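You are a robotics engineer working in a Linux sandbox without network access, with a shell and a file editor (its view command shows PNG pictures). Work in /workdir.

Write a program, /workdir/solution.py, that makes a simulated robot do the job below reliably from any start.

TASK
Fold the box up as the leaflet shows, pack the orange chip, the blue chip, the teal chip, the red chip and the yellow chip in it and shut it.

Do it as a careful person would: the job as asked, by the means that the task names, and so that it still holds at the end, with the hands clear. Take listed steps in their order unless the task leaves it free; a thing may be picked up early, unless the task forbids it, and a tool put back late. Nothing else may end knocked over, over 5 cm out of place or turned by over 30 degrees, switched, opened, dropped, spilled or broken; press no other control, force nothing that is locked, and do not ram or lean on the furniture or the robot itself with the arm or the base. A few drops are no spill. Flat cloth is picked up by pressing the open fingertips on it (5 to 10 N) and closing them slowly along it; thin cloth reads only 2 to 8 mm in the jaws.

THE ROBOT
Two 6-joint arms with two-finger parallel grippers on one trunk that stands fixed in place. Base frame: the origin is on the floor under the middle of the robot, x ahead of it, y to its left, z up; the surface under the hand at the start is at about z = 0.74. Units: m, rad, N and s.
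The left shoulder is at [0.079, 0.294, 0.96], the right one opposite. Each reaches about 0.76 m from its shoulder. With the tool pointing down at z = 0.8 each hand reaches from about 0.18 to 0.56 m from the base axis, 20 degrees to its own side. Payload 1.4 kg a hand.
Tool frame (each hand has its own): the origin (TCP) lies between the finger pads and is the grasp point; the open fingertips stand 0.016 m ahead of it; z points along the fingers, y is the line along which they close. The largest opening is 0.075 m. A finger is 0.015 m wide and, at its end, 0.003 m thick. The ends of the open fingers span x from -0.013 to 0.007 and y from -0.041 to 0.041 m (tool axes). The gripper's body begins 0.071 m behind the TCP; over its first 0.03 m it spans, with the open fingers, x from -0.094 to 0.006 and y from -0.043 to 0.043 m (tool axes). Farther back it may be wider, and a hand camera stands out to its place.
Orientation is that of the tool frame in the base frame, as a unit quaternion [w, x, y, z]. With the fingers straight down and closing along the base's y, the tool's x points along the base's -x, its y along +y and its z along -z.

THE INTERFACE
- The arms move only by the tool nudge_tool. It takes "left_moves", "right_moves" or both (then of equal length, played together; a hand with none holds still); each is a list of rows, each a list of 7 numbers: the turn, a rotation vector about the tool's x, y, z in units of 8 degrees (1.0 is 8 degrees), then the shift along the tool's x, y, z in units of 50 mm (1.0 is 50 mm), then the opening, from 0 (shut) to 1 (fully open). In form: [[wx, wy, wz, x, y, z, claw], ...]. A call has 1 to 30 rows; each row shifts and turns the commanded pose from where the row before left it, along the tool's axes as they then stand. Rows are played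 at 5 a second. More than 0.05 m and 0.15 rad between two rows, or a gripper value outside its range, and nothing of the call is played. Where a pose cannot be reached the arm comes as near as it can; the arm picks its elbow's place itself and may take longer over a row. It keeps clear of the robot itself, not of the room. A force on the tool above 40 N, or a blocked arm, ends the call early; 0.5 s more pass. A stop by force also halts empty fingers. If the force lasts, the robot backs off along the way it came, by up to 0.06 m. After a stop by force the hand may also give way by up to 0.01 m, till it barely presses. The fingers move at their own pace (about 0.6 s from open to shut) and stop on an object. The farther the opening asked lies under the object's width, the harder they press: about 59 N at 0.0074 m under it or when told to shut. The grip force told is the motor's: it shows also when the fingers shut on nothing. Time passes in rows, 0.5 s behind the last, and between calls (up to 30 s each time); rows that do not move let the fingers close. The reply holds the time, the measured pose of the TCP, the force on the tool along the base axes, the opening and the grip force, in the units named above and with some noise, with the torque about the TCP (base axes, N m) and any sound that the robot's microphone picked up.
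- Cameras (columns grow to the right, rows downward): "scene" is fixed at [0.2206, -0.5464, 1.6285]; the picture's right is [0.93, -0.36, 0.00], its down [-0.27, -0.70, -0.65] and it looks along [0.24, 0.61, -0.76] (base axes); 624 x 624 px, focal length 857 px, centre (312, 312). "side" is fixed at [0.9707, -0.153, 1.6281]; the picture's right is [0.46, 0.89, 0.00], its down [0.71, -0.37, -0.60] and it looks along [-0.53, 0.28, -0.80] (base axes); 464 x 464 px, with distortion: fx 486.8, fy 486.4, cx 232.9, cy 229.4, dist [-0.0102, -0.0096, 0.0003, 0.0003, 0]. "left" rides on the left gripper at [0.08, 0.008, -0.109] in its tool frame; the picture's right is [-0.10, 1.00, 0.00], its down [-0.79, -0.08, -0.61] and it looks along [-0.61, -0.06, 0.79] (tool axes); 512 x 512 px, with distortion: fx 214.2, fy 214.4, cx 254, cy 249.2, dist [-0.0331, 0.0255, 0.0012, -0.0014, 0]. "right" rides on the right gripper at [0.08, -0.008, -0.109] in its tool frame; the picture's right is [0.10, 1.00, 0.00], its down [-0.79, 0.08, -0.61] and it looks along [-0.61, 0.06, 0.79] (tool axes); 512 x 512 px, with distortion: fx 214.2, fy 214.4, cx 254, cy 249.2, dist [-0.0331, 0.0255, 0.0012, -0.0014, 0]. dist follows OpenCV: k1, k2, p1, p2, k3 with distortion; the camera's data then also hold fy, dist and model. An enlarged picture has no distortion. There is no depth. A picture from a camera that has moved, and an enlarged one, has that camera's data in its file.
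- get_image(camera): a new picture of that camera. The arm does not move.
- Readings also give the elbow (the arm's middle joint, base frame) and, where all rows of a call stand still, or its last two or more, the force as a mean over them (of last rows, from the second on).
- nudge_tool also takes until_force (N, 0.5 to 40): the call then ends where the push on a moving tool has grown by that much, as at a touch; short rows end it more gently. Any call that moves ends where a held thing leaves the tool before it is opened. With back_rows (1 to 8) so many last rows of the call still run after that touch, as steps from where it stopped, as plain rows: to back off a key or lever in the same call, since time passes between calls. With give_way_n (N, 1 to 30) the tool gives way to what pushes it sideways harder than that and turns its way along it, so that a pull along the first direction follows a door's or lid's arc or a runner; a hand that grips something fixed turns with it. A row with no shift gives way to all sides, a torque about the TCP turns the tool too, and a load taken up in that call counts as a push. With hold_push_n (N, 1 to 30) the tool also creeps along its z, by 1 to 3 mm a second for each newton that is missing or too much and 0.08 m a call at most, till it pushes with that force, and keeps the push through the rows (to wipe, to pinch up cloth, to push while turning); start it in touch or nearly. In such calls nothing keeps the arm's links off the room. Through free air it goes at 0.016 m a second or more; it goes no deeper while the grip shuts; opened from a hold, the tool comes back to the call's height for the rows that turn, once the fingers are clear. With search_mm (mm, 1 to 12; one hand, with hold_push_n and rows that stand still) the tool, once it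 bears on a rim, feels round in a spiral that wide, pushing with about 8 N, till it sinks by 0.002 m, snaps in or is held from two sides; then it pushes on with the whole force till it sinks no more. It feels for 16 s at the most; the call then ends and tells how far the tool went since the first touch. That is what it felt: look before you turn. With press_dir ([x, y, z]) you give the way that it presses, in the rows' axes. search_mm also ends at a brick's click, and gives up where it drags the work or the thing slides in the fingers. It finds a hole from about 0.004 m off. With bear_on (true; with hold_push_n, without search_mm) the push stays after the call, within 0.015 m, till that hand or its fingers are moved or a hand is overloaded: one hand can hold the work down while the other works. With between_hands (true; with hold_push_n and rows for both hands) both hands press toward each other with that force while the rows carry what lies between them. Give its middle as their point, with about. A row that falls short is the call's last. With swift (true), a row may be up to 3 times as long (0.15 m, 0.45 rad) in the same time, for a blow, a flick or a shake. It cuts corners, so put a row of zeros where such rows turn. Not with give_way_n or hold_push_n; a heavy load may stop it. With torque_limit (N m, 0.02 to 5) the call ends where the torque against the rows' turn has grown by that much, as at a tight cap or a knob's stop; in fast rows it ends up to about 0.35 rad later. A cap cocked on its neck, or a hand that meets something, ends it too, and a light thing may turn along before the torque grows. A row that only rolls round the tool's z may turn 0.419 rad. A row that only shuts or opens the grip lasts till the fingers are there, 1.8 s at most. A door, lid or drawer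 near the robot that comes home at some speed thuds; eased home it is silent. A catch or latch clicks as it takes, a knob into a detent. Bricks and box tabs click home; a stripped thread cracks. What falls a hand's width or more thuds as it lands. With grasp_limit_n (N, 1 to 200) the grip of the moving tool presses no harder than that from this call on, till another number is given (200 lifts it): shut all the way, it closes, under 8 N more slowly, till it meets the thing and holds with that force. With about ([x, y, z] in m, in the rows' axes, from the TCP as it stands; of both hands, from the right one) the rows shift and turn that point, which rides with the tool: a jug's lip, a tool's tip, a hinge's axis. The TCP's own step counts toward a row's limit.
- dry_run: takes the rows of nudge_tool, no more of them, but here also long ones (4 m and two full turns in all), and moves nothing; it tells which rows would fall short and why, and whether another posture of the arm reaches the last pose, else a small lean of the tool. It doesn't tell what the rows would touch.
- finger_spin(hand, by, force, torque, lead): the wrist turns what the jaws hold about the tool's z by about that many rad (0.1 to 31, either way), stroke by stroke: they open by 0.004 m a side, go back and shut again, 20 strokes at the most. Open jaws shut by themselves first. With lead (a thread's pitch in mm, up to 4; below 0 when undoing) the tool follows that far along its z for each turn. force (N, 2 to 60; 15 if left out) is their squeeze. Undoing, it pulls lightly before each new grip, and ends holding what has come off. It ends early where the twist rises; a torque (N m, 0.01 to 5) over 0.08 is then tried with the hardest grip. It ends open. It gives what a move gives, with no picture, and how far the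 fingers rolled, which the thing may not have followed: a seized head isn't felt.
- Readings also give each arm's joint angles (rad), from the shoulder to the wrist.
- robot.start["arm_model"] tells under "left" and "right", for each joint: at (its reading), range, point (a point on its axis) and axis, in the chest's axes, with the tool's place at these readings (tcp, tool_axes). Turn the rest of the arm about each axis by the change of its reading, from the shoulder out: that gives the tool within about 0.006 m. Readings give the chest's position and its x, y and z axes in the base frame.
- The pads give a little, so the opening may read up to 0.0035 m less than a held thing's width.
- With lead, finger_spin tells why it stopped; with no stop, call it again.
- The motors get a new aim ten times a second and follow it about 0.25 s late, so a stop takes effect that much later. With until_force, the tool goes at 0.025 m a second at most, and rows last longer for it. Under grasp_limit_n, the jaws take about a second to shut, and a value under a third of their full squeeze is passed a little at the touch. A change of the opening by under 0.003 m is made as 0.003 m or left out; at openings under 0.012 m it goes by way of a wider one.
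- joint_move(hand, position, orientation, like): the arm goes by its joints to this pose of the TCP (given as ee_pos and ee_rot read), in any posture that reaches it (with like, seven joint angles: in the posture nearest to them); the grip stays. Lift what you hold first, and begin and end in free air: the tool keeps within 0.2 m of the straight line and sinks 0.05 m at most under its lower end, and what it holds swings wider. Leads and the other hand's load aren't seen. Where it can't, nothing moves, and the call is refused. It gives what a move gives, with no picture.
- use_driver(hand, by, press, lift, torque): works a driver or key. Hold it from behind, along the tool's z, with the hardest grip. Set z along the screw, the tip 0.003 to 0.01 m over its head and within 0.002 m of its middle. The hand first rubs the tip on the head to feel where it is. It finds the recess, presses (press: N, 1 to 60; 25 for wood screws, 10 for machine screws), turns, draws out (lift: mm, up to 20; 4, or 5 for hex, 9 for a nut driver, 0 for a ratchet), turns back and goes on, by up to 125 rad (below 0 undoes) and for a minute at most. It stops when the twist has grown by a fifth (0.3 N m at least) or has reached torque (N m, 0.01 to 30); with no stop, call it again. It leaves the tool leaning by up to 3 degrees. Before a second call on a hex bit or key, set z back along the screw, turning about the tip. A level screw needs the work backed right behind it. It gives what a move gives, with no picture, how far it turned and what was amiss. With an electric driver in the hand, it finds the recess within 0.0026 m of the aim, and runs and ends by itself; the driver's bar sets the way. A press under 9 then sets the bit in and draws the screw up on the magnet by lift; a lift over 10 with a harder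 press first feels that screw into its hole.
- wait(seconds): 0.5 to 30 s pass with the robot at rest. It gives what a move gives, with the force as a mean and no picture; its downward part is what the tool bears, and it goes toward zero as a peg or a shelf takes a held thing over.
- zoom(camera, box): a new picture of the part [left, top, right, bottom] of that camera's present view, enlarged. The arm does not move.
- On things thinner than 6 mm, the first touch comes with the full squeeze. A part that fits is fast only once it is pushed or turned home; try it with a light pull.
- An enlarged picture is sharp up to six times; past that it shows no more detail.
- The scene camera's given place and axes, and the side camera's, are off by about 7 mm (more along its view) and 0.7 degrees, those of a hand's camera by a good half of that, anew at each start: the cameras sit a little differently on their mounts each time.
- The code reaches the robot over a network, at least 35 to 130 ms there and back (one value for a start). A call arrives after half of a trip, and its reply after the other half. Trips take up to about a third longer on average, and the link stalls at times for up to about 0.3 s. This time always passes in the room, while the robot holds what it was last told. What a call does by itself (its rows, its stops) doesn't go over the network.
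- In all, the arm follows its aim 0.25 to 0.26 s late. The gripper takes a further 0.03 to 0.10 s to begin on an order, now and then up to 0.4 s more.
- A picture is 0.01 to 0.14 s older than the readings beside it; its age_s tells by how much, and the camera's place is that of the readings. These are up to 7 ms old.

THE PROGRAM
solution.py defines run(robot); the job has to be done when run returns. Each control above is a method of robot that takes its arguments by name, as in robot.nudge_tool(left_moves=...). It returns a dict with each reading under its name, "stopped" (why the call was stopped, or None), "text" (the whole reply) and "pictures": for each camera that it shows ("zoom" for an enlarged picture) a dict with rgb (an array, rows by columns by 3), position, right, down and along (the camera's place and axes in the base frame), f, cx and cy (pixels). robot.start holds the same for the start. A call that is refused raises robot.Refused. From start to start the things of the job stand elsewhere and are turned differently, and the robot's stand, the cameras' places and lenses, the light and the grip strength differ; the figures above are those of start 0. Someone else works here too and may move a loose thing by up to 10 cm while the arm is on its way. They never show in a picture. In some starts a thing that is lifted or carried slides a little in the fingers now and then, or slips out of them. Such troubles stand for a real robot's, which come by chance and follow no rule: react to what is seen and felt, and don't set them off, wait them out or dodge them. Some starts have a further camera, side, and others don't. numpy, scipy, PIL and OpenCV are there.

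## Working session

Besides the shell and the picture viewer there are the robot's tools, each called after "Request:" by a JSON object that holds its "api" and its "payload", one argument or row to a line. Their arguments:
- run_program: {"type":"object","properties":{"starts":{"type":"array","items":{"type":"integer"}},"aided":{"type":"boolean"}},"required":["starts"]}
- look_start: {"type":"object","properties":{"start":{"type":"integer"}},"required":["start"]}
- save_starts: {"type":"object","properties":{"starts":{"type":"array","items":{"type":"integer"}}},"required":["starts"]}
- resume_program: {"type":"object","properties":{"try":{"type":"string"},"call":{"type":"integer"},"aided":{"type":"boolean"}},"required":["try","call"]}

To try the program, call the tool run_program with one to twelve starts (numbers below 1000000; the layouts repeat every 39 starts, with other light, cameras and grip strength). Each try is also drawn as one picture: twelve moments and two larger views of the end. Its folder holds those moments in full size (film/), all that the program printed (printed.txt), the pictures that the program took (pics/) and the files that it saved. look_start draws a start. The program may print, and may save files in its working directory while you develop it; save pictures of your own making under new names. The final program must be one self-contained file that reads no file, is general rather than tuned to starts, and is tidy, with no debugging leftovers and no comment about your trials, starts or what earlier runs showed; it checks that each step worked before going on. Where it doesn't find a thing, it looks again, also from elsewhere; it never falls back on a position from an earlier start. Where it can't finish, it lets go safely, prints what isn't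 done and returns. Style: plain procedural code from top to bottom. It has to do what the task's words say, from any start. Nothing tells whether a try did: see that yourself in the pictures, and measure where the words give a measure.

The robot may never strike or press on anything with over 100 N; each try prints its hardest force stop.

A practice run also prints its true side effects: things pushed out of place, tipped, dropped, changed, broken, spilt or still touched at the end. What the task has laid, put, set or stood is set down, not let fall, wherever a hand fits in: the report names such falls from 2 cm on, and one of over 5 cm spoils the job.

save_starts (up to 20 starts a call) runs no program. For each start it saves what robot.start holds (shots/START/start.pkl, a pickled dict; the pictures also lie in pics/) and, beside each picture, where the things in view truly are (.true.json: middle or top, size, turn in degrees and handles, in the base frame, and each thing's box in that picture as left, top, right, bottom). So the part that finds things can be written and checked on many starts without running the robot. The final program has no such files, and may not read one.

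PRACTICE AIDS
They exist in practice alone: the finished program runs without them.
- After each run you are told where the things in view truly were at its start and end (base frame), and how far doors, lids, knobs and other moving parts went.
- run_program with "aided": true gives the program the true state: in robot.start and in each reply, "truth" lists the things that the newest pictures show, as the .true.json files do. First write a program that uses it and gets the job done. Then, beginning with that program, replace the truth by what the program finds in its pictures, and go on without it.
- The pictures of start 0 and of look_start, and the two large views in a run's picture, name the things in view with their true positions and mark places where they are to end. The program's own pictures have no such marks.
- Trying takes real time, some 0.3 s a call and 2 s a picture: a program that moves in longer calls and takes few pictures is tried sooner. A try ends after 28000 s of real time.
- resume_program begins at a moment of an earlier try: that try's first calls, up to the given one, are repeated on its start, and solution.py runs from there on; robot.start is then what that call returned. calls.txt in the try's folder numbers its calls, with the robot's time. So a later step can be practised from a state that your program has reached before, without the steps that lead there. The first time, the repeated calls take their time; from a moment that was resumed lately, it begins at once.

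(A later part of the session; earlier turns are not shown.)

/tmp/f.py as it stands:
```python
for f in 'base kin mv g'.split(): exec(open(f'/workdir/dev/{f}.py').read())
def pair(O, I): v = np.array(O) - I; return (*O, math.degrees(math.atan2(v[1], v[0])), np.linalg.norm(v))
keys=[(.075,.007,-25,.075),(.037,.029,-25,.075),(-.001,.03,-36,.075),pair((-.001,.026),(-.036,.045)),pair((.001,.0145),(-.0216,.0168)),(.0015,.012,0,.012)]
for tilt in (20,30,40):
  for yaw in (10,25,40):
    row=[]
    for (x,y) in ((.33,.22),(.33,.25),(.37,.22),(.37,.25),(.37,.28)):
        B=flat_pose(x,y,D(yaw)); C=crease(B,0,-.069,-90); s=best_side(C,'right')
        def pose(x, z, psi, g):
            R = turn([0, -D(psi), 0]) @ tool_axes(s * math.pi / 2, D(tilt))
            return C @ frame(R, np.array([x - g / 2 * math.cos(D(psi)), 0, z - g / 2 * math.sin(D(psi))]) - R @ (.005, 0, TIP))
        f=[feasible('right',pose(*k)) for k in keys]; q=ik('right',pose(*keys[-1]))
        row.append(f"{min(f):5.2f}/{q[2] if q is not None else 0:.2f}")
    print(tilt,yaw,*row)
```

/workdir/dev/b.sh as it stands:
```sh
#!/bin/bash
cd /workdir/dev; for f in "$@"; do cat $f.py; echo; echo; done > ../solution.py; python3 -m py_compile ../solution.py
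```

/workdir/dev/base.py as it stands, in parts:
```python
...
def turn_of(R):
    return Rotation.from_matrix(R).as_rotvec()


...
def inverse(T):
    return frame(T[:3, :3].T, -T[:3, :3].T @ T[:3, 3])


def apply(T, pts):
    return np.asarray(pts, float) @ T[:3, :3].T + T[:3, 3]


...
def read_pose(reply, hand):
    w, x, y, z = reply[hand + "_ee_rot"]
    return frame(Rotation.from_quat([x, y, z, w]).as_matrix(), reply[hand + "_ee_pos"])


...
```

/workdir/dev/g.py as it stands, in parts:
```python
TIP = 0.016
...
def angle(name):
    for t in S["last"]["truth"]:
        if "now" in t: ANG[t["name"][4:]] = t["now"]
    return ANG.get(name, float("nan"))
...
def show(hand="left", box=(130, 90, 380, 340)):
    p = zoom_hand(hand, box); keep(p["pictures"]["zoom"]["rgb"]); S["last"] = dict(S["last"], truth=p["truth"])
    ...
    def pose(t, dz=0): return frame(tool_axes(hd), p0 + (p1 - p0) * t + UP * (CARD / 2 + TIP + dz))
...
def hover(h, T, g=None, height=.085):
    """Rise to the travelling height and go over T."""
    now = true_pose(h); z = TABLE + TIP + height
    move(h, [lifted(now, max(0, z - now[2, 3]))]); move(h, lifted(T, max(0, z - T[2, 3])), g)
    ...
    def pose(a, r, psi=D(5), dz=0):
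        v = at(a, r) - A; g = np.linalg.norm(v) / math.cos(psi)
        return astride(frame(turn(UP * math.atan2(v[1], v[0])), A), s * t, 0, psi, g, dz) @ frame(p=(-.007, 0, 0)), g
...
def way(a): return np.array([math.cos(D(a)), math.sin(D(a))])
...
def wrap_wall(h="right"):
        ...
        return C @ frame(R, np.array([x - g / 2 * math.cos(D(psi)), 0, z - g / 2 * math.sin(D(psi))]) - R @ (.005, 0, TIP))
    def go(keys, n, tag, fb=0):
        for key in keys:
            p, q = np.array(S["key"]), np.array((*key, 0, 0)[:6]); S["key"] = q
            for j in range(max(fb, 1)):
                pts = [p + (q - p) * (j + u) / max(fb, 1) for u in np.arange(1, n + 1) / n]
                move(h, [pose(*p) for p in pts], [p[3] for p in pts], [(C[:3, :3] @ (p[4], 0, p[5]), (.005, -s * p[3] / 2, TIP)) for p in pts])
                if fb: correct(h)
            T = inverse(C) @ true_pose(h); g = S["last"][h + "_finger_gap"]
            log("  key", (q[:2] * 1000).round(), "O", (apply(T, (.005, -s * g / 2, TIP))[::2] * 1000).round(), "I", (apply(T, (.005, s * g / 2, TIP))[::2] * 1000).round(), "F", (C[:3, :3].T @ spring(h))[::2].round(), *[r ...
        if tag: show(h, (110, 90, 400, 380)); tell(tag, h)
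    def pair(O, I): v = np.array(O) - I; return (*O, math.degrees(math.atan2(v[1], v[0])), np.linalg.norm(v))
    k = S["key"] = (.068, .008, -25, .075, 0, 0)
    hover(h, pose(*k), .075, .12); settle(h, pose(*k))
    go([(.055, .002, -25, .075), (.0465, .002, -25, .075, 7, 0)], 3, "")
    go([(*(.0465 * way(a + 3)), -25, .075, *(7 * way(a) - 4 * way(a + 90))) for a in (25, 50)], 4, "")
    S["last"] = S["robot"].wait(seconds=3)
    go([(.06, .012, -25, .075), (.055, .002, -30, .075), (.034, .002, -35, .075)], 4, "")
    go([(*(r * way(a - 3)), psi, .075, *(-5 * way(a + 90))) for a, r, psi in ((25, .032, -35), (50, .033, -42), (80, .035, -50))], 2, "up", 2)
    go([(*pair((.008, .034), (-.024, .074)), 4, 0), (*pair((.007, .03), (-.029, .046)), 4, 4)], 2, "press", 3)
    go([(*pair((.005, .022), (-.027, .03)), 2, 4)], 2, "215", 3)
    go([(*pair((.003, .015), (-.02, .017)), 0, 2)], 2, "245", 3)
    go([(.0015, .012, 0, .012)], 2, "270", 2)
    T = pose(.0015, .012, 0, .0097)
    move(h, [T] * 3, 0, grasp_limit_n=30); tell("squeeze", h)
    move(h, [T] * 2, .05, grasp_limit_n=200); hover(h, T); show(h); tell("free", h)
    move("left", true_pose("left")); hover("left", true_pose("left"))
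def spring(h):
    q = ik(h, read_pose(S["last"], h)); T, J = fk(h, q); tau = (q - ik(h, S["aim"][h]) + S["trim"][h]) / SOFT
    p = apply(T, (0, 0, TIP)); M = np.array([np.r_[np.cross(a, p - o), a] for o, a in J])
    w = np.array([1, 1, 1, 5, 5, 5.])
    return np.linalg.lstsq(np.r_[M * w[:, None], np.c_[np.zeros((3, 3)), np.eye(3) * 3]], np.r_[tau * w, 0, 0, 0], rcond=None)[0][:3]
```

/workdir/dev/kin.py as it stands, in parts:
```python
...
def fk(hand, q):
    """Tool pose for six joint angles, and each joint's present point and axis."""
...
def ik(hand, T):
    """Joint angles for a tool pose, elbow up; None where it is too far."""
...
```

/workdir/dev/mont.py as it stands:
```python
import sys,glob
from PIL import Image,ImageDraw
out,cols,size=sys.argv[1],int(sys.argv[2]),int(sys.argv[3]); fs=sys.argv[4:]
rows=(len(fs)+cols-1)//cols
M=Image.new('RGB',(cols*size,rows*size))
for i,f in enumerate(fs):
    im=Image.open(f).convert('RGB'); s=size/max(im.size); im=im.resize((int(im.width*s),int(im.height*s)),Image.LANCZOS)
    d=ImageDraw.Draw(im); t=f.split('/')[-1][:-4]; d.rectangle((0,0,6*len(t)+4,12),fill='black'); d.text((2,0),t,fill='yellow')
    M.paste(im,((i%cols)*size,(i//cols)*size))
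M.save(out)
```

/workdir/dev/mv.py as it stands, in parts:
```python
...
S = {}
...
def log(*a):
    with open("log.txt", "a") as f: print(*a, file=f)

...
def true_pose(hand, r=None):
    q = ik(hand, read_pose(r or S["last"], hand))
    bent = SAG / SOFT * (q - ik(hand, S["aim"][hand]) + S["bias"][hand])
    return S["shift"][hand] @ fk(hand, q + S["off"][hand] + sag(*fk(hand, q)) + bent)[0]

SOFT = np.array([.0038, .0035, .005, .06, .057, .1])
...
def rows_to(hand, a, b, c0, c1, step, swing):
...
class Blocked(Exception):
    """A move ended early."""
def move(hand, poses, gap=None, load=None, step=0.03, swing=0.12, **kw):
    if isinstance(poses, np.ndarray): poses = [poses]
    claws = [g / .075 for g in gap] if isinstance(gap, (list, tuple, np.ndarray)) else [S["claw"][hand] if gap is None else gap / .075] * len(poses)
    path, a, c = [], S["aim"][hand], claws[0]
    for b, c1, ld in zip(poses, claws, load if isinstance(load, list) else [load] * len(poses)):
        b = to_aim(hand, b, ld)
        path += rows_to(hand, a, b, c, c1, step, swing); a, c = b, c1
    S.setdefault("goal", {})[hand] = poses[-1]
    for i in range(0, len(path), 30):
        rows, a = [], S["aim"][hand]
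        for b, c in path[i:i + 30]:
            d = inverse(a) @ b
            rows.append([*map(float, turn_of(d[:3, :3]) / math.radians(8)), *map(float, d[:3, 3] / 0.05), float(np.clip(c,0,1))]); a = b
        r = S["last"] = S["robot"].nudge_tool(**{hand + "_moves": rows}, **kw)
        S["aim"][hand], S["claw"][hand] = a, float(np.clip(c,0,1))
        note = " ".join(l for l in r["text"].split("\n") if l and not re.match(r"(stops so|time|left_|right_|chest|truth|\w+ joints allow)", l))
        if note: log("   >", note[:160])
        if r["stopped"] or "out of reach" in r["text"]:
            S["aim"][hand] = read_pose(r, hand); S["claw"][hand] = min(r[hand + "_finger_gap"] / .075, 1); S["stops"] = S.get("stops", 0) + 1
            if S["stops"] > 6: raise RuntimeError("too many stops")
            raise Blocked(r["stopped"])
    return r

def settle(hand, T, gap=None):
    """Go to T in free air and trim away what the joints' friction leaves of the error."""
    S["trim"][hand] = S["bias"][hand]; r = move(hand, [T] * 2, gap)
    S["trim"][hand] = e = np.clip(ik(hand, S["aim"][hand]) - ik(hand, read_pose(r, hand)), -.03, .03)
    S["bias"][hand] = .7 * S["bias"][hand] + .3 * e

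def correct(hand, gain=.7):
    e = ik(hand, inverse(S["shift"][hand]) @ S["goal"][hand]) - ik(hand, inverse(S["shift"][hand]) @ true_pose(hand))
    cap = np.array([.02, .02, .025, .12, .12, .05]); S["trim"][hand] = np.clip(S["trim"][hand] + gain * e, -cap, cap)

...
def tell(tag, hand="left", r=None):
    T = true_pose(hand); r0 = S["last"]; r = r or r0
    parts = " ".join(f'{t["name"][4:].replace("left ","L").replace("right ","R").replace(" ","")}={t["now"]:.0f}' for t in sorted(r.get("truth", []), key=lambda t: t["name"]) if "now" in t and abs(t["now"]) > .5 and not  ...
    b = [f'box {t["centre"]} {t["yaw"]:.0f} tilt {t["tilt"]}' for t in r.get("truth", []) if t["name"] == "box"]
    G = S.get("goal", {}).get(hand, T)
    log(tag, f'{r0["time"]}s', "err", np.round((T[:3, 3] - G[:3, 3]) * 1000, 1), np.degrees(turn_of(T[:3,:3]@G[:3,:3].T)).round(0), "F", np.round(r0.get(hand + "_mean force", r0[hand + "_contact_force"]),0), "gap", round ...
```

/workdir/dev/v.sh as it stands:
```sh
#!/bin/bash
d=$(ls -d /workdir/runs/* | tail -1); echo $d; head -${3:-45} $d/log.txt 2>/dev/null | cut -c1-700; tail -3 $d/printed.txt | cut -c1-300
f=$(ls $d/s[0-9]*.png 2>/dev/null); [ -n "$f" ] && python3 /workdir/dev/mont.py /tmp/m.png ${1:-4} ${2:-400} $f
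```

Request:
{"api": "resume_program", "payload": {
  "try": "runs/051_start12",
  "call": 276,
  "aided": true
}}

```text
start 12: the program crashed; ended at 600 s after 39 calls; force stops 1, the hardest at 40 N; side effects: sample box is still touched; sample box inner is still touched; picture: runs/052_start12/film.png
truly, at the start (base frame, m): box middle [0.392, 0.09, 0.741], turned 3.0 degrees; orange chip middle [0.257, -0.189, 0.757], turned -89.0 degrees; box inside top [0.392, 0.092, 0.743], turned 3.0 degrees; blue chip middle [0.297, -0.281, 0.757], turned -94.0 degrees; teal chip middle [0.345, -0.193, 0.757], turned -92.0 degrees; red chip middle [0.385, -0.284, 0.757], turned -88.0 degrees; yellow chip middle [0.433, -0.196, 0.757], turned -95.0 degrees; chip board middle [0.343, -0.238, 0.744], turned -92.0 degrees; box left front ear middle [0.278, -0.011, 0.741], turned to -0.0 degrees (shut 90.0, open 0.0); box left side middle [0.273, 0.083, 0.741], turned to 0.0 degrees (shut 90.0, open 0.0); box front wall middle [0.397, -0.002, 0.741], turned to -0.0 degrees (shut 90.0, open 0.0); box wall top middle [0.398, -0.028, 0.741], turned to -0.0 degrees (shut 90.0, open 0.0); box inner wall middle [0.4, -0.053, 0.741], turned to 0.0 degrees (shut 90.0, open 0.0); box left back ear middle [0.268, 0.174, 0.741], turned to 0.0 degrees (shut 90.0, open 0.0); yellow cloth middle [0.461, -0.409, 0.757], its own corners [[0.449, -0.427, 0.754], [0.337, -0.405, 0.749], [0.501, -0.349, 0.741], [0.576, -0.455, 0.741]], 28% lying open; box back wall middle [0.386, 0.182, 0.741], turned to -0.0 degrees (shut 90.0, open 0.0)
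truly, at the end (base frame, m): box middle [0.342, 0.237, 0.741], turned 21.0 degrees; orange chip middle [0.257, -0.189, 0.757], turned -89.0 degrees; box inside top [0.341, 0.239, 0.743], turned 21.0 degrees; blue chip middle [0.297, -0.281, 0.757], turned -94.0 degrees; teal chip middle [0.345, -0.193, 0.757], turned -92.0 degrees; red chip middle [0.385, -0.284, 0.757], turned -88.0 degrees; yellow chip middle [0.433, -0.196, 0.757], turned -95.0 degrees; box inner wall middle [0.358, 0.197, 0.783], turned to 4.6 degrees (shut 90.0, open 0.0); box wall top middle [0.367, 0.173, 0.786], turned to 96.8 degrees (shut 90.0, open 0.0); box front wall middle [0.367, 0.171, 0.764], turned to 85.6 degrees (shut 90.0, open 0.0); box back wall middle [0.309, 0.323, 0.742], turned to 0.2 degrees (shut 90.0, open 0.0); box left back ear middle [0.252, 0.275, 0.764], turned to 87.3 degrees (shut 90.0, open 0.0); box left front ear middle [0.302, 0.152, 0.764], turned to 89.4 degrees (shut 90.0, open 0.0); box right front ear middle [0.428, 0.2, 0.763], turned to 90.7 degrees (shut 90.0, open 0.0); box left side middle [0.252, 0.203, 0.764], turned to 90.6 degrees (shut 90.0, open 0.0); box right back ear middle [0.384, 0.327, 0.763], turned to 83.3 degrees (shut 90.0, open 0.0)
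truly, parts that move: box left front ear turns from 90 (shut) to 0 (open) degrees: -0 at the start, -4.6 to 145.1 on the way, 89.4 at the end; box left side turns from 90 (shut) to 0 (open) degrees: 0 at the start, 0 to 136.6 on the way, 90.6 at the end; box front wall turns from 90 (shut) to 0 (open) degrees: -0 at the start, -0.1 to 88.1 on the way, 85.6 at the end; box wall top turns from 90 (shut) to 0 (open) degrees: -0 at the start, -0 to 121.4 on the way, 96.8 at the end; box inner wall turns from 90 (shut) to 0 (open) degrees: 0 at the start, -1.4 to 14.4 on the way, 4.6 at the end; box left back ear turns from 90 (shut) to 0 (open) degrees: 0 at the start, -4.5 to 147.5 on the way, 87.3 at the end; box back wall turns from 90 (shut) to 0 (open) degrees: -0 at the start, -0.7 to 0.4 on the way, 0.2 at the end; box right side turns from 90 (shut) to 0 (open) degrees: 0 at the start, 0 to 137.6 on the way, 79.1 at the end
Traceback (most recent call last):
  File "solution.py", line 467, in run
    wrap_wall()
    ~~~~~~~~~^^
  File "solution.py", line 452, in wrap_wall
    go([(*pair((.003, .015), (-.02, .017)), 0, 2)], 2, "245", 3)
    ~~^^^^^^^^^^^^^^^^^^^^^^^^^^^^^^^^^^^^^^^^^^^^^^^^^^^^^^^^^^
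  File "solution.py", line 437, in go
    move(h, [pose(*p) for p in pts], [p[3] for p in pts], [(C[:3, :3] @ (p[4], 0, p[5]), (.005, -s * p[3] / 2, TIP)) for p in pts])
    ~~~~^^^^^^^^^^^^^^^^^^^^^^^^^^^^^^^^^^^^^^^^^^^^^^^^^^^^^^^^^^^^^^^^^^^^^^^^^^^^^^^^^^^^^^^^^^^^^^^^^^^^^^^^^^^^^^^^^^^^^^^^^^^
  File "solution.py", line 239, in move
    raise Blocked(r["stopped"])
<run_path>.Blocked: stopped in row 2 (right hand): the force on the tool passed its limit at 40 N (the readings are from after the stop); the commanded pose is now the measured one
```

```bash
cd /workdir/dev; ./v.sh
```

```text
/workdir/runs/052_start12
anchor 559.5s err [-0.6 -1.5 -0.6] [-1.  0. -0.] F [-1.  1. 17.] gap 0.0 34.9  Lfrontear=86 Lside=81 Rfrontear=75 Rside=79 box [0.342, 0.237, 0.741] 21 tilt 0
  key [55.  2.] O [55.  1.] I [-13.  32.] F [0. 1.] 0 72 1 86 75 0.1
  key [46.  2.] O [46.  2.] I [-22.  33.] F [7. 0.] 0 75 1 86 75 0.4
  key [41. 22.] O [43. 14.] I [-26.  44.] F [  4. -10.] 14 81 1 86 75 0.1
  key [28. 37.] O [37. 25.] I [-32.  54.] F [ 5. -6.] 30 84 1 86 75 0.1
  key [60. 12.] O [58.  8.] I [-10.  39.] F [-4. -7.] 14 72 1 86 75 0.1
  key [55.  2.] O [55.  1.] I [-11.  38.] F [-2. -3.] 14 72 1 86 75 0.0
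  key [34.  2.] O [37. -1.] I [-25.  42.] F [-0. -2.] 14 72 1 86 75 0.1
  key [30. 12.] O [32. 10.] I [-30.  52.] F [ 2. -4.] 32 72 1 86 75 0.4
  key [23. 24.] O [22. 22.] I [-34.  72.] F [ 3. -3.] 51 72 1 86 77 0.3
  key [ 8. 34.] O [10. 31.] I [-39.  88.] F [ 6. -0.] 74 70 1 86 88 0.6
up 585.2s err [ 0.5 -1.8 -3.2] [-1. -0. -0.] F [ 5. -0. -5.] gap 75.0 0.6  frontwall=75 innerwall=1 Lfrontear=86 Lside=81 Rfrontear=89 walltop=70 box [0.342, 0.237, 0.742] 21 tilt 0
  key [ 8. 34.] O [-6. 52.] I [-35.  95.] F [4. 0.] 85 68 1 94 99 0.1
  key [ 7. 30.] O [-10.  47.] I [-45.  66.] F [3. 4.] 86 97 1 96 100 0.1
press 592.5s err [ 0.7 16.6 18. ] [ 5. -0.  1.] F [-5. -3. 24.] gap 39.9 0.1  frontwall=86 innerwall=1 Lfrontear=96 Lside=90 Rfrontear=100 walltop=97 box [0.342, 0.237, 0.741] 21 tilt 0
  key [ 5. 22.] O [-7. 38.] I [-37.  48.] F [ 5. 14.] 86 97 5 94 98 0.1
215 596.9s err [ 0.9 11.6 16.6] [ 3. -1.  1.] F [-10.  -4.  34.] gap 31.7 0.1  frontwall=86 innerwall=5 Lfrontear=94 Lside=91 Rfrontear=98 walltop=97 box [0.342, 0.237, 0.741] 21 tilt 0
   > stopped in row 2 (right hand): the force on the tool passed its limit at 40 N (the readings are from after the stop); the commanded pose is now the measured one
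  File "solution.py", line 239, in move
    raise Blocked(r["stopped"])
<run_path>.Blocked: stopped in row 2 (right hand): the force on the tool passed its limit at 40 N (the readings are from after the stop); the commanded pose is now the measured one
```

View /tmp/m.png

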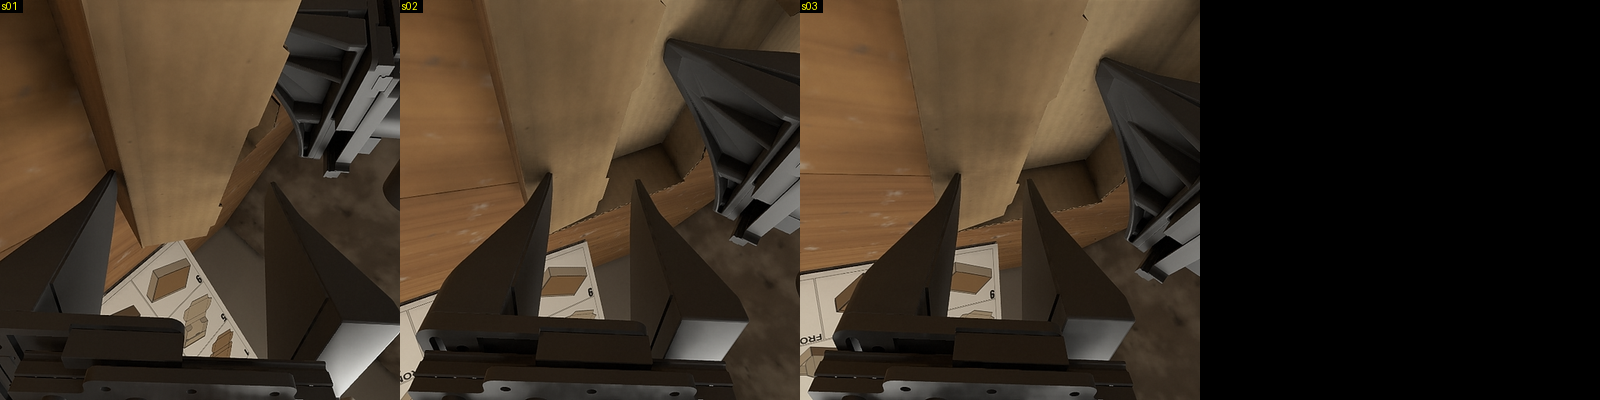

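```bash
cd /workdir/dev; python3 - <<'E'
s=open('g.py').read()
old=s[s.index("    k = S[\"key\"] = (.068"):s.index("    T = pose(.0015, .012, 0, .0097)")]
new='''    k = S["key"] = (.068, .008, -25, .075, 0, 0)
    hover(h, pose(*k), .075, .12); settle(h, pose(*k))
    go([(.055, .002, -25, .075), (.0465, .002, -25, .075, 7, 0)], 3, "")
    go([(*(.0465 * way(a + 3)), -25, .075, *(7 * way(a) - 4 * way(a + 90))) for a in (25, 50)], 4, "")
    S["last"] = S["robot"].wait(seconds=3)
    go([(.06, .012, -25, .075), (.055, .002, -35, .064), (.03, .002, -45, .064)], 4, "")
    go([(*(.027 * way(a - 3)), psi, .064, *(-5 * way(a + 90))) for a, psi in ((30, -48), (60, -52), (80, -53))], 2, "up", 2)
    go([(.002, .032, -53, .048, 4, 0)], 4, "close")
    go([(*pair((.004, .03), (-.031, .046)), 1, 5)], 6, "press")
    go([(*pair((.005, .024), (-.028, .031)), 1, 4)], 5, "210")
    go([(*pair((.004, .016), (-.02, .018)), 0, 2)], 5, "240")
    go([(.0015, .012, 0, .012)], 4, "270")
'''
s=s.replace(old,new)
s=s.replace('''            log("  key",''','''            if tag: log("  key",''').replace("show(h, (110, 90, 400, 380)); tell(tag, h)","show(h, (110, 90, 400, 380))")
s=s.replace('''"left front ear", "right front ear")]''','''"left front ear", "right front ear", "left side")]''')
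open('g.py','w').write(s)
E
./b.sh base kin mv g e6
```

```text
(no output)
```

Request:
{"api": "resume_program", "payload": {
  "try": "runs/051_start12",
  "call": 276,
  "aided": true
}}

```text
start 12: the program crashed; ended at 579 s after 18 calls; force stops 1, the hardest at 47 N; side effects: sample box is still touched; picture: runs/053_start12/film.png
truly, at the start (base frame, m): box middle [0.392, 0.09, 0.741], turned 3.0 degrees; orange chip middle [0.257, -0.189, 0.757], turned -89.0 degrees; box inside top [0.392, 0.092, 0.743], turned 3.0 degrees; blue chip middle [0.297, -0.281, 0.757], turned -94.0 degrees; teal chip middle [0.345, -0.193, 0.757], turned -92.0 degrees; red chip middle [0.385, -0.284, 0.757], turned -88.0 degrees; yellow chip middle [0.433, -0.196, 0.757], turned -95.0 degrees; chip board middle [0.343, -0.238, 0.744], turned -92.0 degrees; box left front ear middle [0.278, -0.011, 0.741], turned to -0.0 degrees (shut 90.0, open 0.0); box left side middle [0.273, 0.083, 0.741], turned to 0.0 degrees (shut 90.0, open 0.0); box front wall middle [0.397, -0.002, 0.741], turned to -0.0 degrees (shut 90.0, open 0.0); box wall top middle [0.398, -0.028, 0.741], turned to -0.0 degrees (shut 90.0, open 0.0); box inner wall middle [0.4, -0.053, 0.741], turned to 0.0 degrees (shut 90.0, open 0.0); box left back ear middle [0.268, 0.174, 0.741], turned to 0.0 degrees (shut 90.0, open 0.0); yellow cloth middle [0.461, -0.409, 0.757], its own corners [[0.449, -0.427, 0.754], [0.337, -0.405, 0.749], [0.501, -0.349, 0.741], [0.576, -0.455, 0.741]], 28% lying open; box back wall middle [0.386, 0.182, 0.741], turned to -0.0 degrees (shut 90.0, open 0.0)
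truly, at the end (base frame, m): box middle [0.342, 0.238, 0.741], turned 21.0 degrees; orange chip middle [0.257, -0.189, 0.757], turned -89.0 degrees; box inside top [0.341, 0.239, 0.743], turned 21.0 degrees; blue chip middle [0.297, -0.281, 0.757], turned -94.0 degrees; teal chip middle [0.345, -0.193, 0.757], turned -92.0 degrees; red chip middle [0.385, -0.284, 0.757], turned -88.0 degrees; yellow chip middle [0.433, -0.196, 0.757], turned -95.0 degrees; box inner wall middle [0.382, 0.131, 0.781], turned to 1.4 degrees (shut 90.0, open 0.0); box wall top middle [0.382, 0.132, 0.756], turned to 71.9 degrees (shut 90.0, open 0.0); box front wall middle [0.374, 0.153, 0.747], turned to 13.6 degrees (shut 90.0, open 0.0); box back wall middle [0.309, 0.324, 0.741], turned to 0.0 degrees (shut 90.0, open 0.0); box left back ear middle [0.248, 0.274, 0.767], turned to 87.3 degrees (shut 90.0, open 0.0); box left front ear middle [0.299, 0.149, 0.768], turned to 85.9 degrees (shut 90.0, open 0.0); box right front ear middle [0.437, 0.196, 0.769], turned to 74.9 degrees (shut 90.0, open 0.0); box left side middle [0.248, 0.202, 0.764], turned to 81.4 degrees (shut 90.0, open 0.0); box right back ear middle [0.388, 0.329, 0.768], turned to 83.3 degrees (shut 90.0, open 0.0)
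truly, parts that move: box left front ear turns from 90 (shut) to 0 (open) degrees: -0 at the start, -0 to 85.9 on the way, 85.9 at the end; box left side turns from 90 (shut) to 0 (open) degrees: 0 at the start, 0 to 81.5 on the way, 81.4 at the end; box front wall turns from 90 (shut) to 0 (open) degrees: -0 at the start, -0 to 30.7 on the way, 13.6 at the end; box wall top turns from 90 (shut) to 0 (open) degrees: -0 at the start, -0 to 83.6 on the way, 71.9 at the end; box inner wall turns from 90 (shut) to 0 (open) degrees: 0 at the start, 0 to 1.4 on the way, 1.4 at the end; box left back ear turns from 90 (shut) to 0 (open) degrees: 0 at the start, 0 to 87.4 on the way, 87.3 at the end; box back wall turns from 90 (shut) to 0 (open) degrees: -0 at the start, -0.1 to 0.1 on the way, 0 at the end; box right side turns from 90 (shut) to 0 (open) degrees: 79.1 at the start, 79.1 to 79.1 on the way, 79.1 at the end
Traceback (most recent call last):
  File "solution.py", line 468, in run
    wrap_wall()
    ~~~~~~~~~^^
  File "solution.py", line 448, in wrap_wall
    go([(.06, .012, -25, .075), (.055, .002, -35, .064), (.03, .002, -45, .064)], 4, "")
    ~~^^^^^^^^^^^^^^^^^^^^^^^^^^^^^^^^^^^^^^^^^^^^^^^^^^^^^^^^^^^^^^^^^^^^^^^^^^^^^^^^^^
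  File "solution.py", line 437, in go
    move(h, [pose(*p) for p in pts], [p[3] for p in pts], [(C[:3, :3] @ (p[4], 0, p[5]), (.005, -s * p[3] / 2, TIP)) for p in pts])
    ~~~~^^^^^^^^^^^^^^^^^^^^^^^^^^^^^^^^^^^^^^^^^^^^^^^^^^^^^^^^^^^^^^^^^^^^^^^^^^^^^^^^^^^^^^^^^^^^^^^^^^^^^^^^^^^^^^^^^^^^^^^^^^^
  File "solution.py", line 239, in move
    raise Blocked(r["stopped"])
<run_path>.Blocked: stopped in row 4 (right hand): the force on the tool passed its limit at 47 N (the readings are from after the stop); the commanded pose is now the measured one
```

```bash
cd /workdir/dev; ./v.sh
```

```text
/workdir/runs/053_start12
anchor 559.5s err [-0.4 -0.7 -0.3] [-0. -0. -0.] F [-0.  1. 16.] gap 0.0 34.9  Lfrontear=86 Lside=81 Rfrontear=75 Rside=79 box [0.342, 0.237, 0.741] 21 tilt 0
   > stopped in row 4 (right hand): the force on the tool passed its limit at 47 N (the readings are from after the stop); the commanded pose is now the measured one
  File "solution.py", line 239, in move
    raise Blocked(r["stopped"])
<run_path>.Blocked: stopped in row 4 (right hand): the force on the tool passed its limit at 47 N (the readings are from after the stop); the commanded pose is now the measured one
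```

View /tmp/m.png

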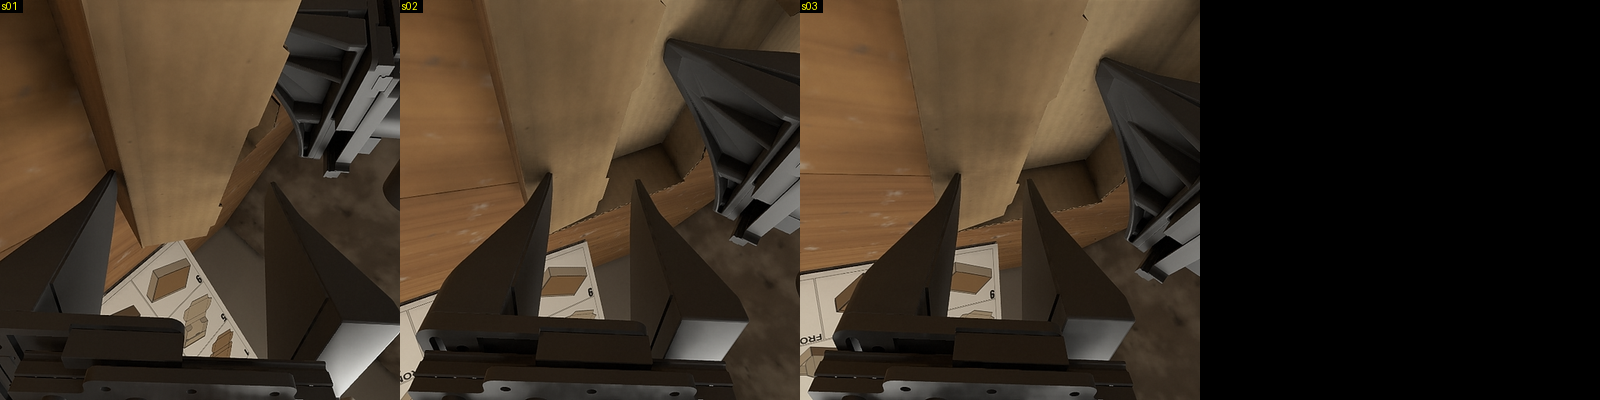

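```bash
cd /workdir/dev; python3 - <<'E'
s=open('g.py').read()
s=s.replace("go([(.06, .012, -25, .075), (.055, .002, -35, .064), (.03, .002, -45, .064)], 4, \"\")","go([(.06, .012, -25, .075), (.054, .005, -35, .064), (.038, .005, -38, .064)], 4, \"\")")
open('g.py','w').write(s)
E
sed -i 's#^f=\$(ls#rm -f /tmp/m.png; f=$(ls#' v.sh; ./b.sh base kin mv g e6
```

```text
(no output)
```

Request:
{"api": "resume_program", "payload": {
  "try": "runs/051_start12",
  "call": 276,
  "aided": true
}}

```text
start 12: the program crashed; ended at 597 s after 37 calls; force stops 1, the hardest at 43 N; side effects: sample box is still touched; sample box inner is still touched; picture: runs/054_start12/film.png
truly, at the start (base frame, m): box middle [0.392, 0.09, 0.741], turned 3.0 degrees; orange chip middle [0.257, -0.189, 0.757], turned -89.0 degrees; box inside top [0.392, 0.092, 0.743], turned 3.0 degrees; blue chip middle [0.297, -0.281, 0.757], turned -94.0 degrees; teal chip middle [0.345, -0.193, 0.757], turned -92.0 degrees; red chip middle [0.385, -0.284, 0.757], turned -88.0 degrees; yellow chip middle [0.433, -0.196, 0.757], turned -95.0 degrees; chip board middle [0.343, -0.238, 0.744], turned -92.0 degrees; box left front ear middle [0.278, -0.011, 0.741], turned to -0.0 degrees (shut 90.0, open 0.0); box left side middle [0.273, 0.083, 0.741], turned to 0.0 degrees (shut 90.0, open 0.0); box front wall middle [0.397, -0.002, 0.741], turned to -0.0 degrees (shut 90.0, open 0.0); box wall top middle [0.398, -0.028, 0.741], turned to -0.0 degrees (shut 90.0, open 0.0); box inner wall middle [0.4, -0.053, 0.741], turned to 0.0 degrees (shut 90.0, open 0.0); box left back ear middle [0.268, 0.174, 0.741], turned to 0.0 degrees (shut 90.0, open 0.0); yellow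 cloth middle [0.461, -0.409, 0.757], its own corners [[0.449, -0.427, 0.754], [0.337, -0.405, 0.749], [0.501, -0.349, 0.741], [0.576, -0.455, 0.741]], 28% lying open; box back wall middle [0.386, 0.182, 0.741], turned to -0.0 degrees (shut 90.0, open 0.0)
truly, at the end (base frame, m): box middle [0.342, 0.239, 0.741], turned 21.0 degrees; orange chip middle [0.257, -0.189, 0.757], turned -89.0 degrees; box inside top [0.341, 0.24, 0.743], turned 21.0 degrees; blue chip middle [0.297, -0.281, 0.757], turned -94.0 degrees; teal chip middle [0.345, -0.193, 0.757], turned -92.0 degrees; red chip middle [0.385, -0.284, 0.757], turned -88.0 degrees; yellow chip middle [0.433, -0.196, 0.757], turned -95.0 degrees; box wall top middle [0.364, 0.18, 0.787], turned to 76.1 degrees (shut 90.0, open 0.0); box inner wall middle [0.355, 0.204, 0.79], turned to 4.0 degrees (shut 90.0, open 0.0); box front wall middle [0.366, 0.176, 0.764], turned to 94.1 degrees (shut 90.0, open 0.0); box back wall middle [0.309, 0.324, 0.742], turned to 0.2 degrees (shut 90.0, open 0.0); box left back ear middle [0.248, 0.274, 0.767], turned to 87.3 degrees (shut 90.0, open 0.0); box left front ear middle [0.285, 0.167, 0.767], turned to 133.2 degrees (shut 90.0, open 0.0); box left side middle [0.249, 0.203, 0.764], turned to 82.4 degrees (shut 90.0, open 0.0); box right front ear middle [0.432, 0.224, 0.767], turned to 133.2 degrees (shut 90.0, open 0.0); box right back ear middle [0.386, 0.329, 0.767], turned to 83.3 degrees (shut 90.0, open 0.0)
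truly, parts that move: box left front ear turns from 90 (shut) to 0 (open) degrees: -0 at the start, -0 to 133.2 on the way, 133.2 at the end; box left side turns from 90 (shut) to 0 (open) degrees: 0 at the start, 0 to 82.4 on the way, 82.4 at the end; box front wall turns from 90 (shut) to 0 (open) degrees: -0 at the start, -0 to 96.4 on the way, 94.1 at the end; box wall top turns from 90 (shut) to 0 (open) degrees: -0 at the start, -0 to 80.3 on the way, 76.1 at the end; box inner wall turns from 90 (shut) to 0 (open) degrees: 0 at the start, 0 to 7.1 on the way, 4 at the end; box left back ear turns from 90 (shut) to 0 (open) degrees: 0 at the start, 0 to 87.4 on the way, 87.3 at the end; box back wall turns from 90 (shut) to 0 (open) degrees: -0 at the start, -0.1 to 0.2 on the way, 0.2 at the end; box right side turns from 90 (shut) to 0 (open) degrees: 79.1 at the start, 79.1 to 79.1 on the way, 79.1 at the end
Traceback (most recent call last):
  File "solution.py", line 468, in run
    wrap_wall()
    ~~~~~~~~~^^
  File "solution.py", line 457, in wrap_wall
    move(h, [T] * 2, .05, grasp_limit_n=200); hover(h, T); show(h); tell("free", h)
    ~~~~^^^^^^^^^^^^^^^^^^^^^^^^^^^^^^^^^^^^
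  File "solution.py", line 239, in move
    raise Blocked(r["stopped"])
<run_path>.Blocked: stopped in row 1 (right hand): the force on the tool passed its limit at 43 N (the readings are from after the stop); the commanded pose is now the measured one
```

```bash
cd /workdir/dev; ./v.sh 4 330
```

```text
/workdir/runs/054_start12
anchor 559.6s err [-0.8 -1.6 -0.4] [-1. -0. -0.] F [-0.  1. 15.] gap 0.0 34.9  Lfrontear=86 Lside=81 Rfrontear=75 Rside=79 box [0.342, 0.237, 0.741] 21 tilt 0
  key [24. 12.] O [25. 14.] I [-18.  62.] F [ 2. -4.] 38 72 1 86 75 81 2.9
  key [15. 23.] O [19. 19.] I [-22.  69.] F [ 4. -3.] 47 72 1 86 76 81 3.5
  key [ 6. 26.] O [ 7. 27.] I [-32.  79.] F [ 5. -1.] 74 70 1 86 89 81 2.9
  key [ 2. 32.] O [-2. 35.] I [-31.  74.] F [3. 0.] 92 62 1 103 109 82 1.7
  key [ 4. 30.] O [-7. 37.] I [-40.  55.] F [3. 9.] 96 64 4 125 131 78 0.0
  key [ 5. 24.] O [-8. 39.] I [-40.  49.] F [ 6. 17.] 96 66 7 126 128 79 3.7
  key [ 4. 16.] O [-11.  40.] I [-34.  44.] F [ 4. 21.] 96 71 3 130 132 80 0.0
  key [ 2. 12.] O [-19.  41.] I [-30.  42.] F [ 2. 21.] 96 73 2 132 133 80 0.0
squeeze 595.4s err [-5.4 22.2 29.9] [6. 1. 1.] F [-7. -8. 32.] gap 0.0 31.2  frontwall=95 innerwall=2 Lfrontear=133 Lside=81 Rfrontear=134 walltop=75 box [0.342, 0.238, 0.741] 21 tilt 0
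   > stopped in row 1 (right hand): the force on the tool passed its limit at 43 N (the readings are from after the stop); the commanded pose is now the measured one
  File "solution.py", line 239, in move
    raise Blocked(r["stopped"])
<run_path>.Blocked: stopped in row 1 (right hand): the force on the tool passed its limit at 43 N (the readings are from after the stop); the commanded pose is now the measured one
```

View /tmp/m.png

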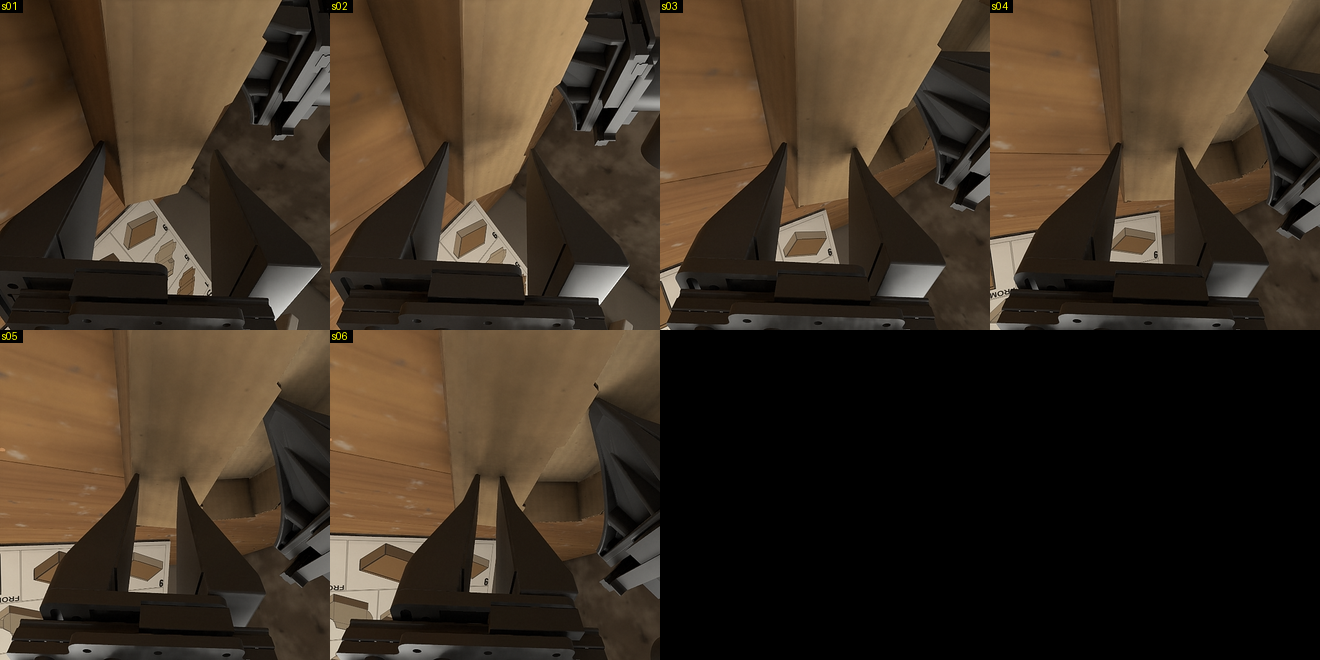

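```bash
cd /workdir/dev; python3 - <<'E'
s=open('g.py').read()
old=s[s.index("    def go(keys, n, tag"):s.index("    T = pose(.0015, .012, 0, .0097)")]
new='''    def go(keys, n, tag, fb=0):
        for key in keys:
            p, q = np.array(S["key"]), np.array((*key, 0, 0)[:6]); S["key"] = q
            for j in range(max(fb, 1)):
                pts = [p + (q - p) * (j + u) / max(fb, 1) for u in np.arange(0, n + 1) / n]
                move(h, [pose(*p) for p in pts[1:] + pts[-1:]], [p[3] for p in pts], [(C[:3, :3] @ (p[4], 0, p[5]), (.005, -s * p[3] / 2, TIP)) for p in pts[1:] + pts[-1:]])
                T = inverse(C) @ true_pose(h); g = S["last"][h + "_finger_gap"]
                if tag: log(tag, (pts[-1][:2] * 1000).round(), "O", (apply(T, (.005, -s * g / 2, TIP))[::2] * 1000).round(), "I", (apply(T, (.005, s * g / 2, TIP))[::2] * 1000).round(), "F", (C[:3, :3].T @ spring(h))[::2].round(), *[round(angle(n)) for n in ("front wall", "wall top", "inner wall", "left front ear", "right front ear", "left side")], S["last"][h + "_grip_force"])
                if fb: correct(h, .6)
        if tag: show(h, (110, 90, 400, 380))
    def pair(O, I): v = np.array(O) - I; return (*O, math.degrees(math.atan2(v[1], v[0])), np.linalg.norm(v))
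    k = S["key"] = (.068, .008, -25, .075, 0, 0)
    hover(h, pose(*k), .075, .12); settle(h, pose(*k))
    go([(.055, .002, -25, .075), (.0465, .002, -25, .075, 7, 0)], 3, "")
    go([(*(.0465 * way(a + 3)), -25, .075, *(7 * way(a) - 4 * way(a + 90))) for a in (25, 50)], 4, "")
    S["last"] = S["robot"].wait(seconds=3)
    go([(.06, .012, -25, .075), (.054, .005, -35, .066), (.038, .005, -38, .066)], 4, "")
    go([(*(.029 * way(a - 3)), psi, .066, *(-5 * way(a + 90))) for a, psi in ((30, -48), (60, -54))], 2, "", 2)
    go([(.007, .029, -57, .066, 4, -1)], 2, "up", 2)
    go([(.007, .029, -57, .048, 3, -1)], 2, "close", 3)
    go([(*pair((.008, .029), (-.026, .046)), 1, 5)], 2, "press", 4)
    go([(*pair((.006, .023), (-.024, .031)), 1, 4)], 2, "210", 3)
    go([(*pair((.004, .016), (-.018, .018)), 0, 2)], 2, "240", 3)
    go([(.0015, .012, 0, .012)], 2, "270", 2)
'''
s=s.replace(old,new).replace('''T, J = fk(h, q); tau = (q - ik(h, S["aim"][h]) + S["trim"][h]) / SOFT''','''T, J = fk(h, q); tau = (q - ik(h, S["aim"][h]) + S["bias"][h]) / SOFT''')
open('g.py','w').write(s)
E
./b.sh base kin mv g e6
```

```text
(no output)
```

Request:
{"api": "resume_program", "payload": {
  "try": "runs/051_start12",
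  "call": 276,
  "aided": true
}}

```text
start 12: the program crashed; ended at 606 s after 39 calls; force stops 0; side effects: sample box is still touched; sample box front is still touched; sample box inner is still touched; picture: runs/055_start12/film.png
truly, at the start (base frame, m): box middle [0.392, 0.09, 0.741], turned 3.0 degrees; orange chip middle [0.257, -0.189, 0.757], turned -89.0 degrees; box inside top [0.392, 0.092, 0.743], turned 3.0 degrees; blue chip middle [0.297, -0.281, 0.757], turned -94.0 degrees; teal chip middle [0.345, -0.193, 0.757], turned -92.0 degrees; red chip middle [0.385, -0.284, 0.757], turned -88.0 degrees; yellow chip middle [0.433, -0.196, 0.757], turned -95.0 degrees; chip board middle [0.343, -0.238, 0.744], turned -92.0 degrees; box left front ear middle [0.278, -0.011, 0.741], turned to -0.0 degrees (shut 90.0, open 0.0); box left side middle [0.273, 0.083, 0.741], turned to 0.0 degrees (shut 90.0, open 0.0); box front wall middle [0.397, -0.002, 0.741], turned to -0.0 degrees (shut 90.0, open 0.0); box wall top middle [0.398, -0.028, 0.741], turned to -0.0 degrees (shut 90.0, open 0.0); box inner wall middle [0.4, -0.053, 0.741], turned to 0.0 degrees (shut 90.0, open 0.0); box left back ear middle [0.268, 0.174, 0.741], turned to 0.0 degrees (shut 90.0, open 0.0); yellow cloth middle [0.461, -0.409, 0.757], its own corners [[0.449, -0.427, 0.754], [0.337, -0.405, 0.749], [0.501, -0.349, 0.741], [0.576, -0.455, 0.741]], 28% lying open; box back wall middle [0.386, 0.182, 0.741], turned to -0.0 degrees (shut 90.0, open 0.0)
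truly, at the end (base frame, m): box middle [0.342, 0.237, 0.741], turned 21.0 degrees; orange chip middle [0.257, -0.189, 0.757], turned -89.0 degrees; box inside top [0.341, 0.239, 0.743], turned 21.0 degrees; blue chip middle [0.297, -0.281, 0.757], turned -94.0 degrees; teal chip middle [0.345, -0.193, 0.757], turned -92.0 degrees; red chip middle [0.385, -0.284, 0.757], turned -88.0 degrees; yellow chip middle [0.433, -0.196, 0.757], turned -95.0 degrees; box wall top middle [0.366, 0.175, 0.786], turned to 97.5 degrees (shut 90.0, open 0.0); box inner wall middle [0.36, 0.191, 0.769], turned to 44.9 degrees (shut 90.0, open 0.0); box front wall middle [0.367, 0.172, 0.764], turned to 88.2 degrees (shut 90.0, open 0.0); box back wall middle [0.309, 0.323, 0.742], turned to 0.1 degrees (shut 90.0, open 0.0); box left front ear middle [0.302, 0.151, 0.764], turned to 89.5 degrees (shut 90.0, open 0.0); box left back ear middle [0.252, 0.274, 0.764], turned to 87.3 degrees (shut 90.0, open 0.0); box right front ear middle [0.429, 0.2, 0.764], turned to 89.5 degrees (shut 90.0, open 0.0); box left side middle [0.252, 0.203, 0.764], turned to 90.0 degrees (shut 90.0, open 0.0); box right back ear middle [0.384, 0.327, 0.764], turned to 83.3 degrees (shut 90.0, open 0.0)
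truly, parts that move: box left front ear turns from 90 (shut) to 0 (open) degrees: -0 at the start, -0 to 95.8 on the way, 89.5 at the end; box left side turns from 90 (shut) to 0 (open) degrees: 0 at the start, 0 to 91.3 on the way, 90 at the end; box front wall turns from 90 (shut) to 0 (open) degrees: -0 at the start, -0 to 88.2 on the way, 88.2 at the end; box wall top turns from 90 (shut) to 0 (open) degrees: -0 at the start, -0 to 97.5 on the way, 97.5 at the end; box inner wall turns from 90 (shut) to 0 (open) degrees: 0 at the start, 0 to 45 on the way, 44.9 at the end; box left back ear turns from 90 (shut) to 0 (open) degrees: 0 at the start, 0 to 87.4 on the way, 87.3 at the end; box back wall turns from 90 (shut) to 0 (open) degrees: -0 at the start, -0.1 to 0.1 on the way, 0.1 at the end; box right side turns from 90 (shut) to 0 (open) degrees: 79.1 at the start, 79.1 to 79.1 on the way, 79.1 at the end
Traceback (most recent call last):
  File "solution.py", line 469, in run
    wrap_wall()
    ~~~~~~~~~^^
  File "solution.py", line 454, in wrap_wall
    go([(*pair((.004, .016), (-.018, .018)), 0, 2)], 2, "240", 3)
    ~~^^^^^^^^^^^^^^^^^^^^^^^^^^^^^^^^^^^^^^^^^^^^^^^^^^^^^^^^^^^
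  File "solution.py", line 437, in go
    move(h, [pose(*p) for p in pts[1:] + pts[-1:]], [p[3] for p in pts], [(C[:3, :3] @ (p[4], 0, p[5]), (.005, -s * p[3] / 2, TIP)) for p in pts[1:] + pts[-1:]])
    ~~~~^^^^^^^^^^^^^^^^^^^^^^^^^^^^^^^^^^^^^^^^^^^^^^^^^^^^^^^^^^^^^^^^^^^^^^^^^^^^^^^^^^^^^^^^^^^^^^^^^^^^^^^^^^^^^^^^^^^^^^^^^^^^^^^^^^^^^^^^^^^^^^^^^^^^^^^^^
  File "solution.py", line 239, in move
    raise Blocked(r["stopped"])
<run_path>.Blocked: stopped in row 3 (right hand): the held thing left the tool; the commanded pose is now the measured one
```

```bash
cd /workdir/dev; ./v.sh 4 330
```

```text
/workdir/runs/055_start12
anchor 559.5s err [-0.5 -1.7 -0.5] [-1.  0. -0.] F [-3.  2. 18.] gap 0.0 34.9  Lfrontear=86 Lside=81 Rfrontear=75 Rside=79 box [0.342, 0.237, 0.741] 21 tilt 0
up [11. 27.] O [13. 26.] I [-24.  79.] F [ 4. -4.] 63 72 1 86 82 81 2.8
up [ 7. 29.] O [11. 27.] I [-26.  81.] F [ 5. -3.] 69 72 1 86 83 81 2.7
close [ 7. 29.] O [ 7. 29.] I [-26.  80.] F [ 2. -4.] 77 69 1 87 92 81 2.2
close [ 7. 29.] O [ 5. 32.] I [-24.  77.] F [ 1. -3.] 81 67 1 91 97 81 2.3
close [ 7. 29.] O [ 3. 34.] I [-22.  75.] F [ 1. -3.] 84 66 1 94 100 81 1.2
press [ 7. 29.] O [ 2. 29.] I [-27.  64.] F [-1. -3.] 85 64 1 94 99 82 0.2
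press [ 8. 29.] O [ 2. 27.] I [-29.  56.] F [-4. -4.] 85 77 3 96 101 85 1.1
press [ 8. 29.] O [ 4. 27.] I [-29.  50.] F [-5. -4.] 83 88 4 94 98 88 0.7
press [ 8. 29.] O [ 8. 29.] I [-27.  47.] F [-2.  0.] 80 95 4 91 94 89 0.2
210 [ 7. 27.] O [ 6. 30.] I [-27.  45.] F [0. 5.] 80 96 7 91 94 90 0.1
210 [ 7. 25.] O [ 4. 30.] I [-28.  41.] F [2. 9.] 82 93 15 92 94 90 3.3
210 [ 6. 23.] O [ 4. 29.] I [-27.  37.] F [ 2. 12.] 84 89 28 93 96 91 6.1
   > stopped in row 3 (right hand): the held thing left the tool; the commanded pose is now the measured one
  File "solution.py", line 239, in move
    raise Blocked(r["stopped"])
<run_path>.Blocked: stopped in row 3 (right hand): the held thing left the tool; the commanded pose is now the measured one
```

```bash
cd /workdir/dev; python3 - <<'E'
s=open('mv.py').read()
old=s[s.index("    for i in range(0, len(path), 30):"):s.index("def settle")]
new='''    while path:
        rows, a = [], S["aim"][hand]
        for b, c in path[:30]:
            d = inverse(a) @ b
            rows.append([*map(float, turn_of(d[:3, :3]) / math.radians(8)), *map(float, d[:3, 3] / 0.05), float(np.clip(c,0,1))]); a = b
        r = S["last"] = S["robot"].nudge_tool(**{hand + "_moves": rows}, **kw)
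        S["aim"][hand], S["claw"][hand] = a, float(np.clip(c,0,1))
        note = " ".join(l for l in r["text"].split("\\n") if l and not re.match(r"(stops so|time|left_|right_|chest|truth|\\w+ joints allow)", l))
        if note: log("   >", note[:120])
        if r["stopped"] and "held thing" in r["stopped"]:
            S["aim"][hand] = a = read_pose(r, hand); path = path[int(re.search(r"row (\\d+)", r["stopped"])[1]) - 1:]
            path = rows_to(hand, a, path[0][0], path[0][1], path[0][1], step, swing) + path[1:]; continue
        if r["stopped"] or "out of reach" in r["text"]:
            S["aim"][hand] = read_pose(r, hand); S["claw"][hand] = min(r[hand + "_finger_gap"] / .075, 1); S["stops"] = S.get("stops", 0) + 1
            if S["stops"] > 6: raise RuntimeError("too many stops")
            raise Blocked(r["stopped"])
        path = path[30:]
    return r

'''
s=s.replace(old,new)
open('mv.py','w').write(s)
E
./b.sh base kin mv g e6
```

```text
(no output)
```

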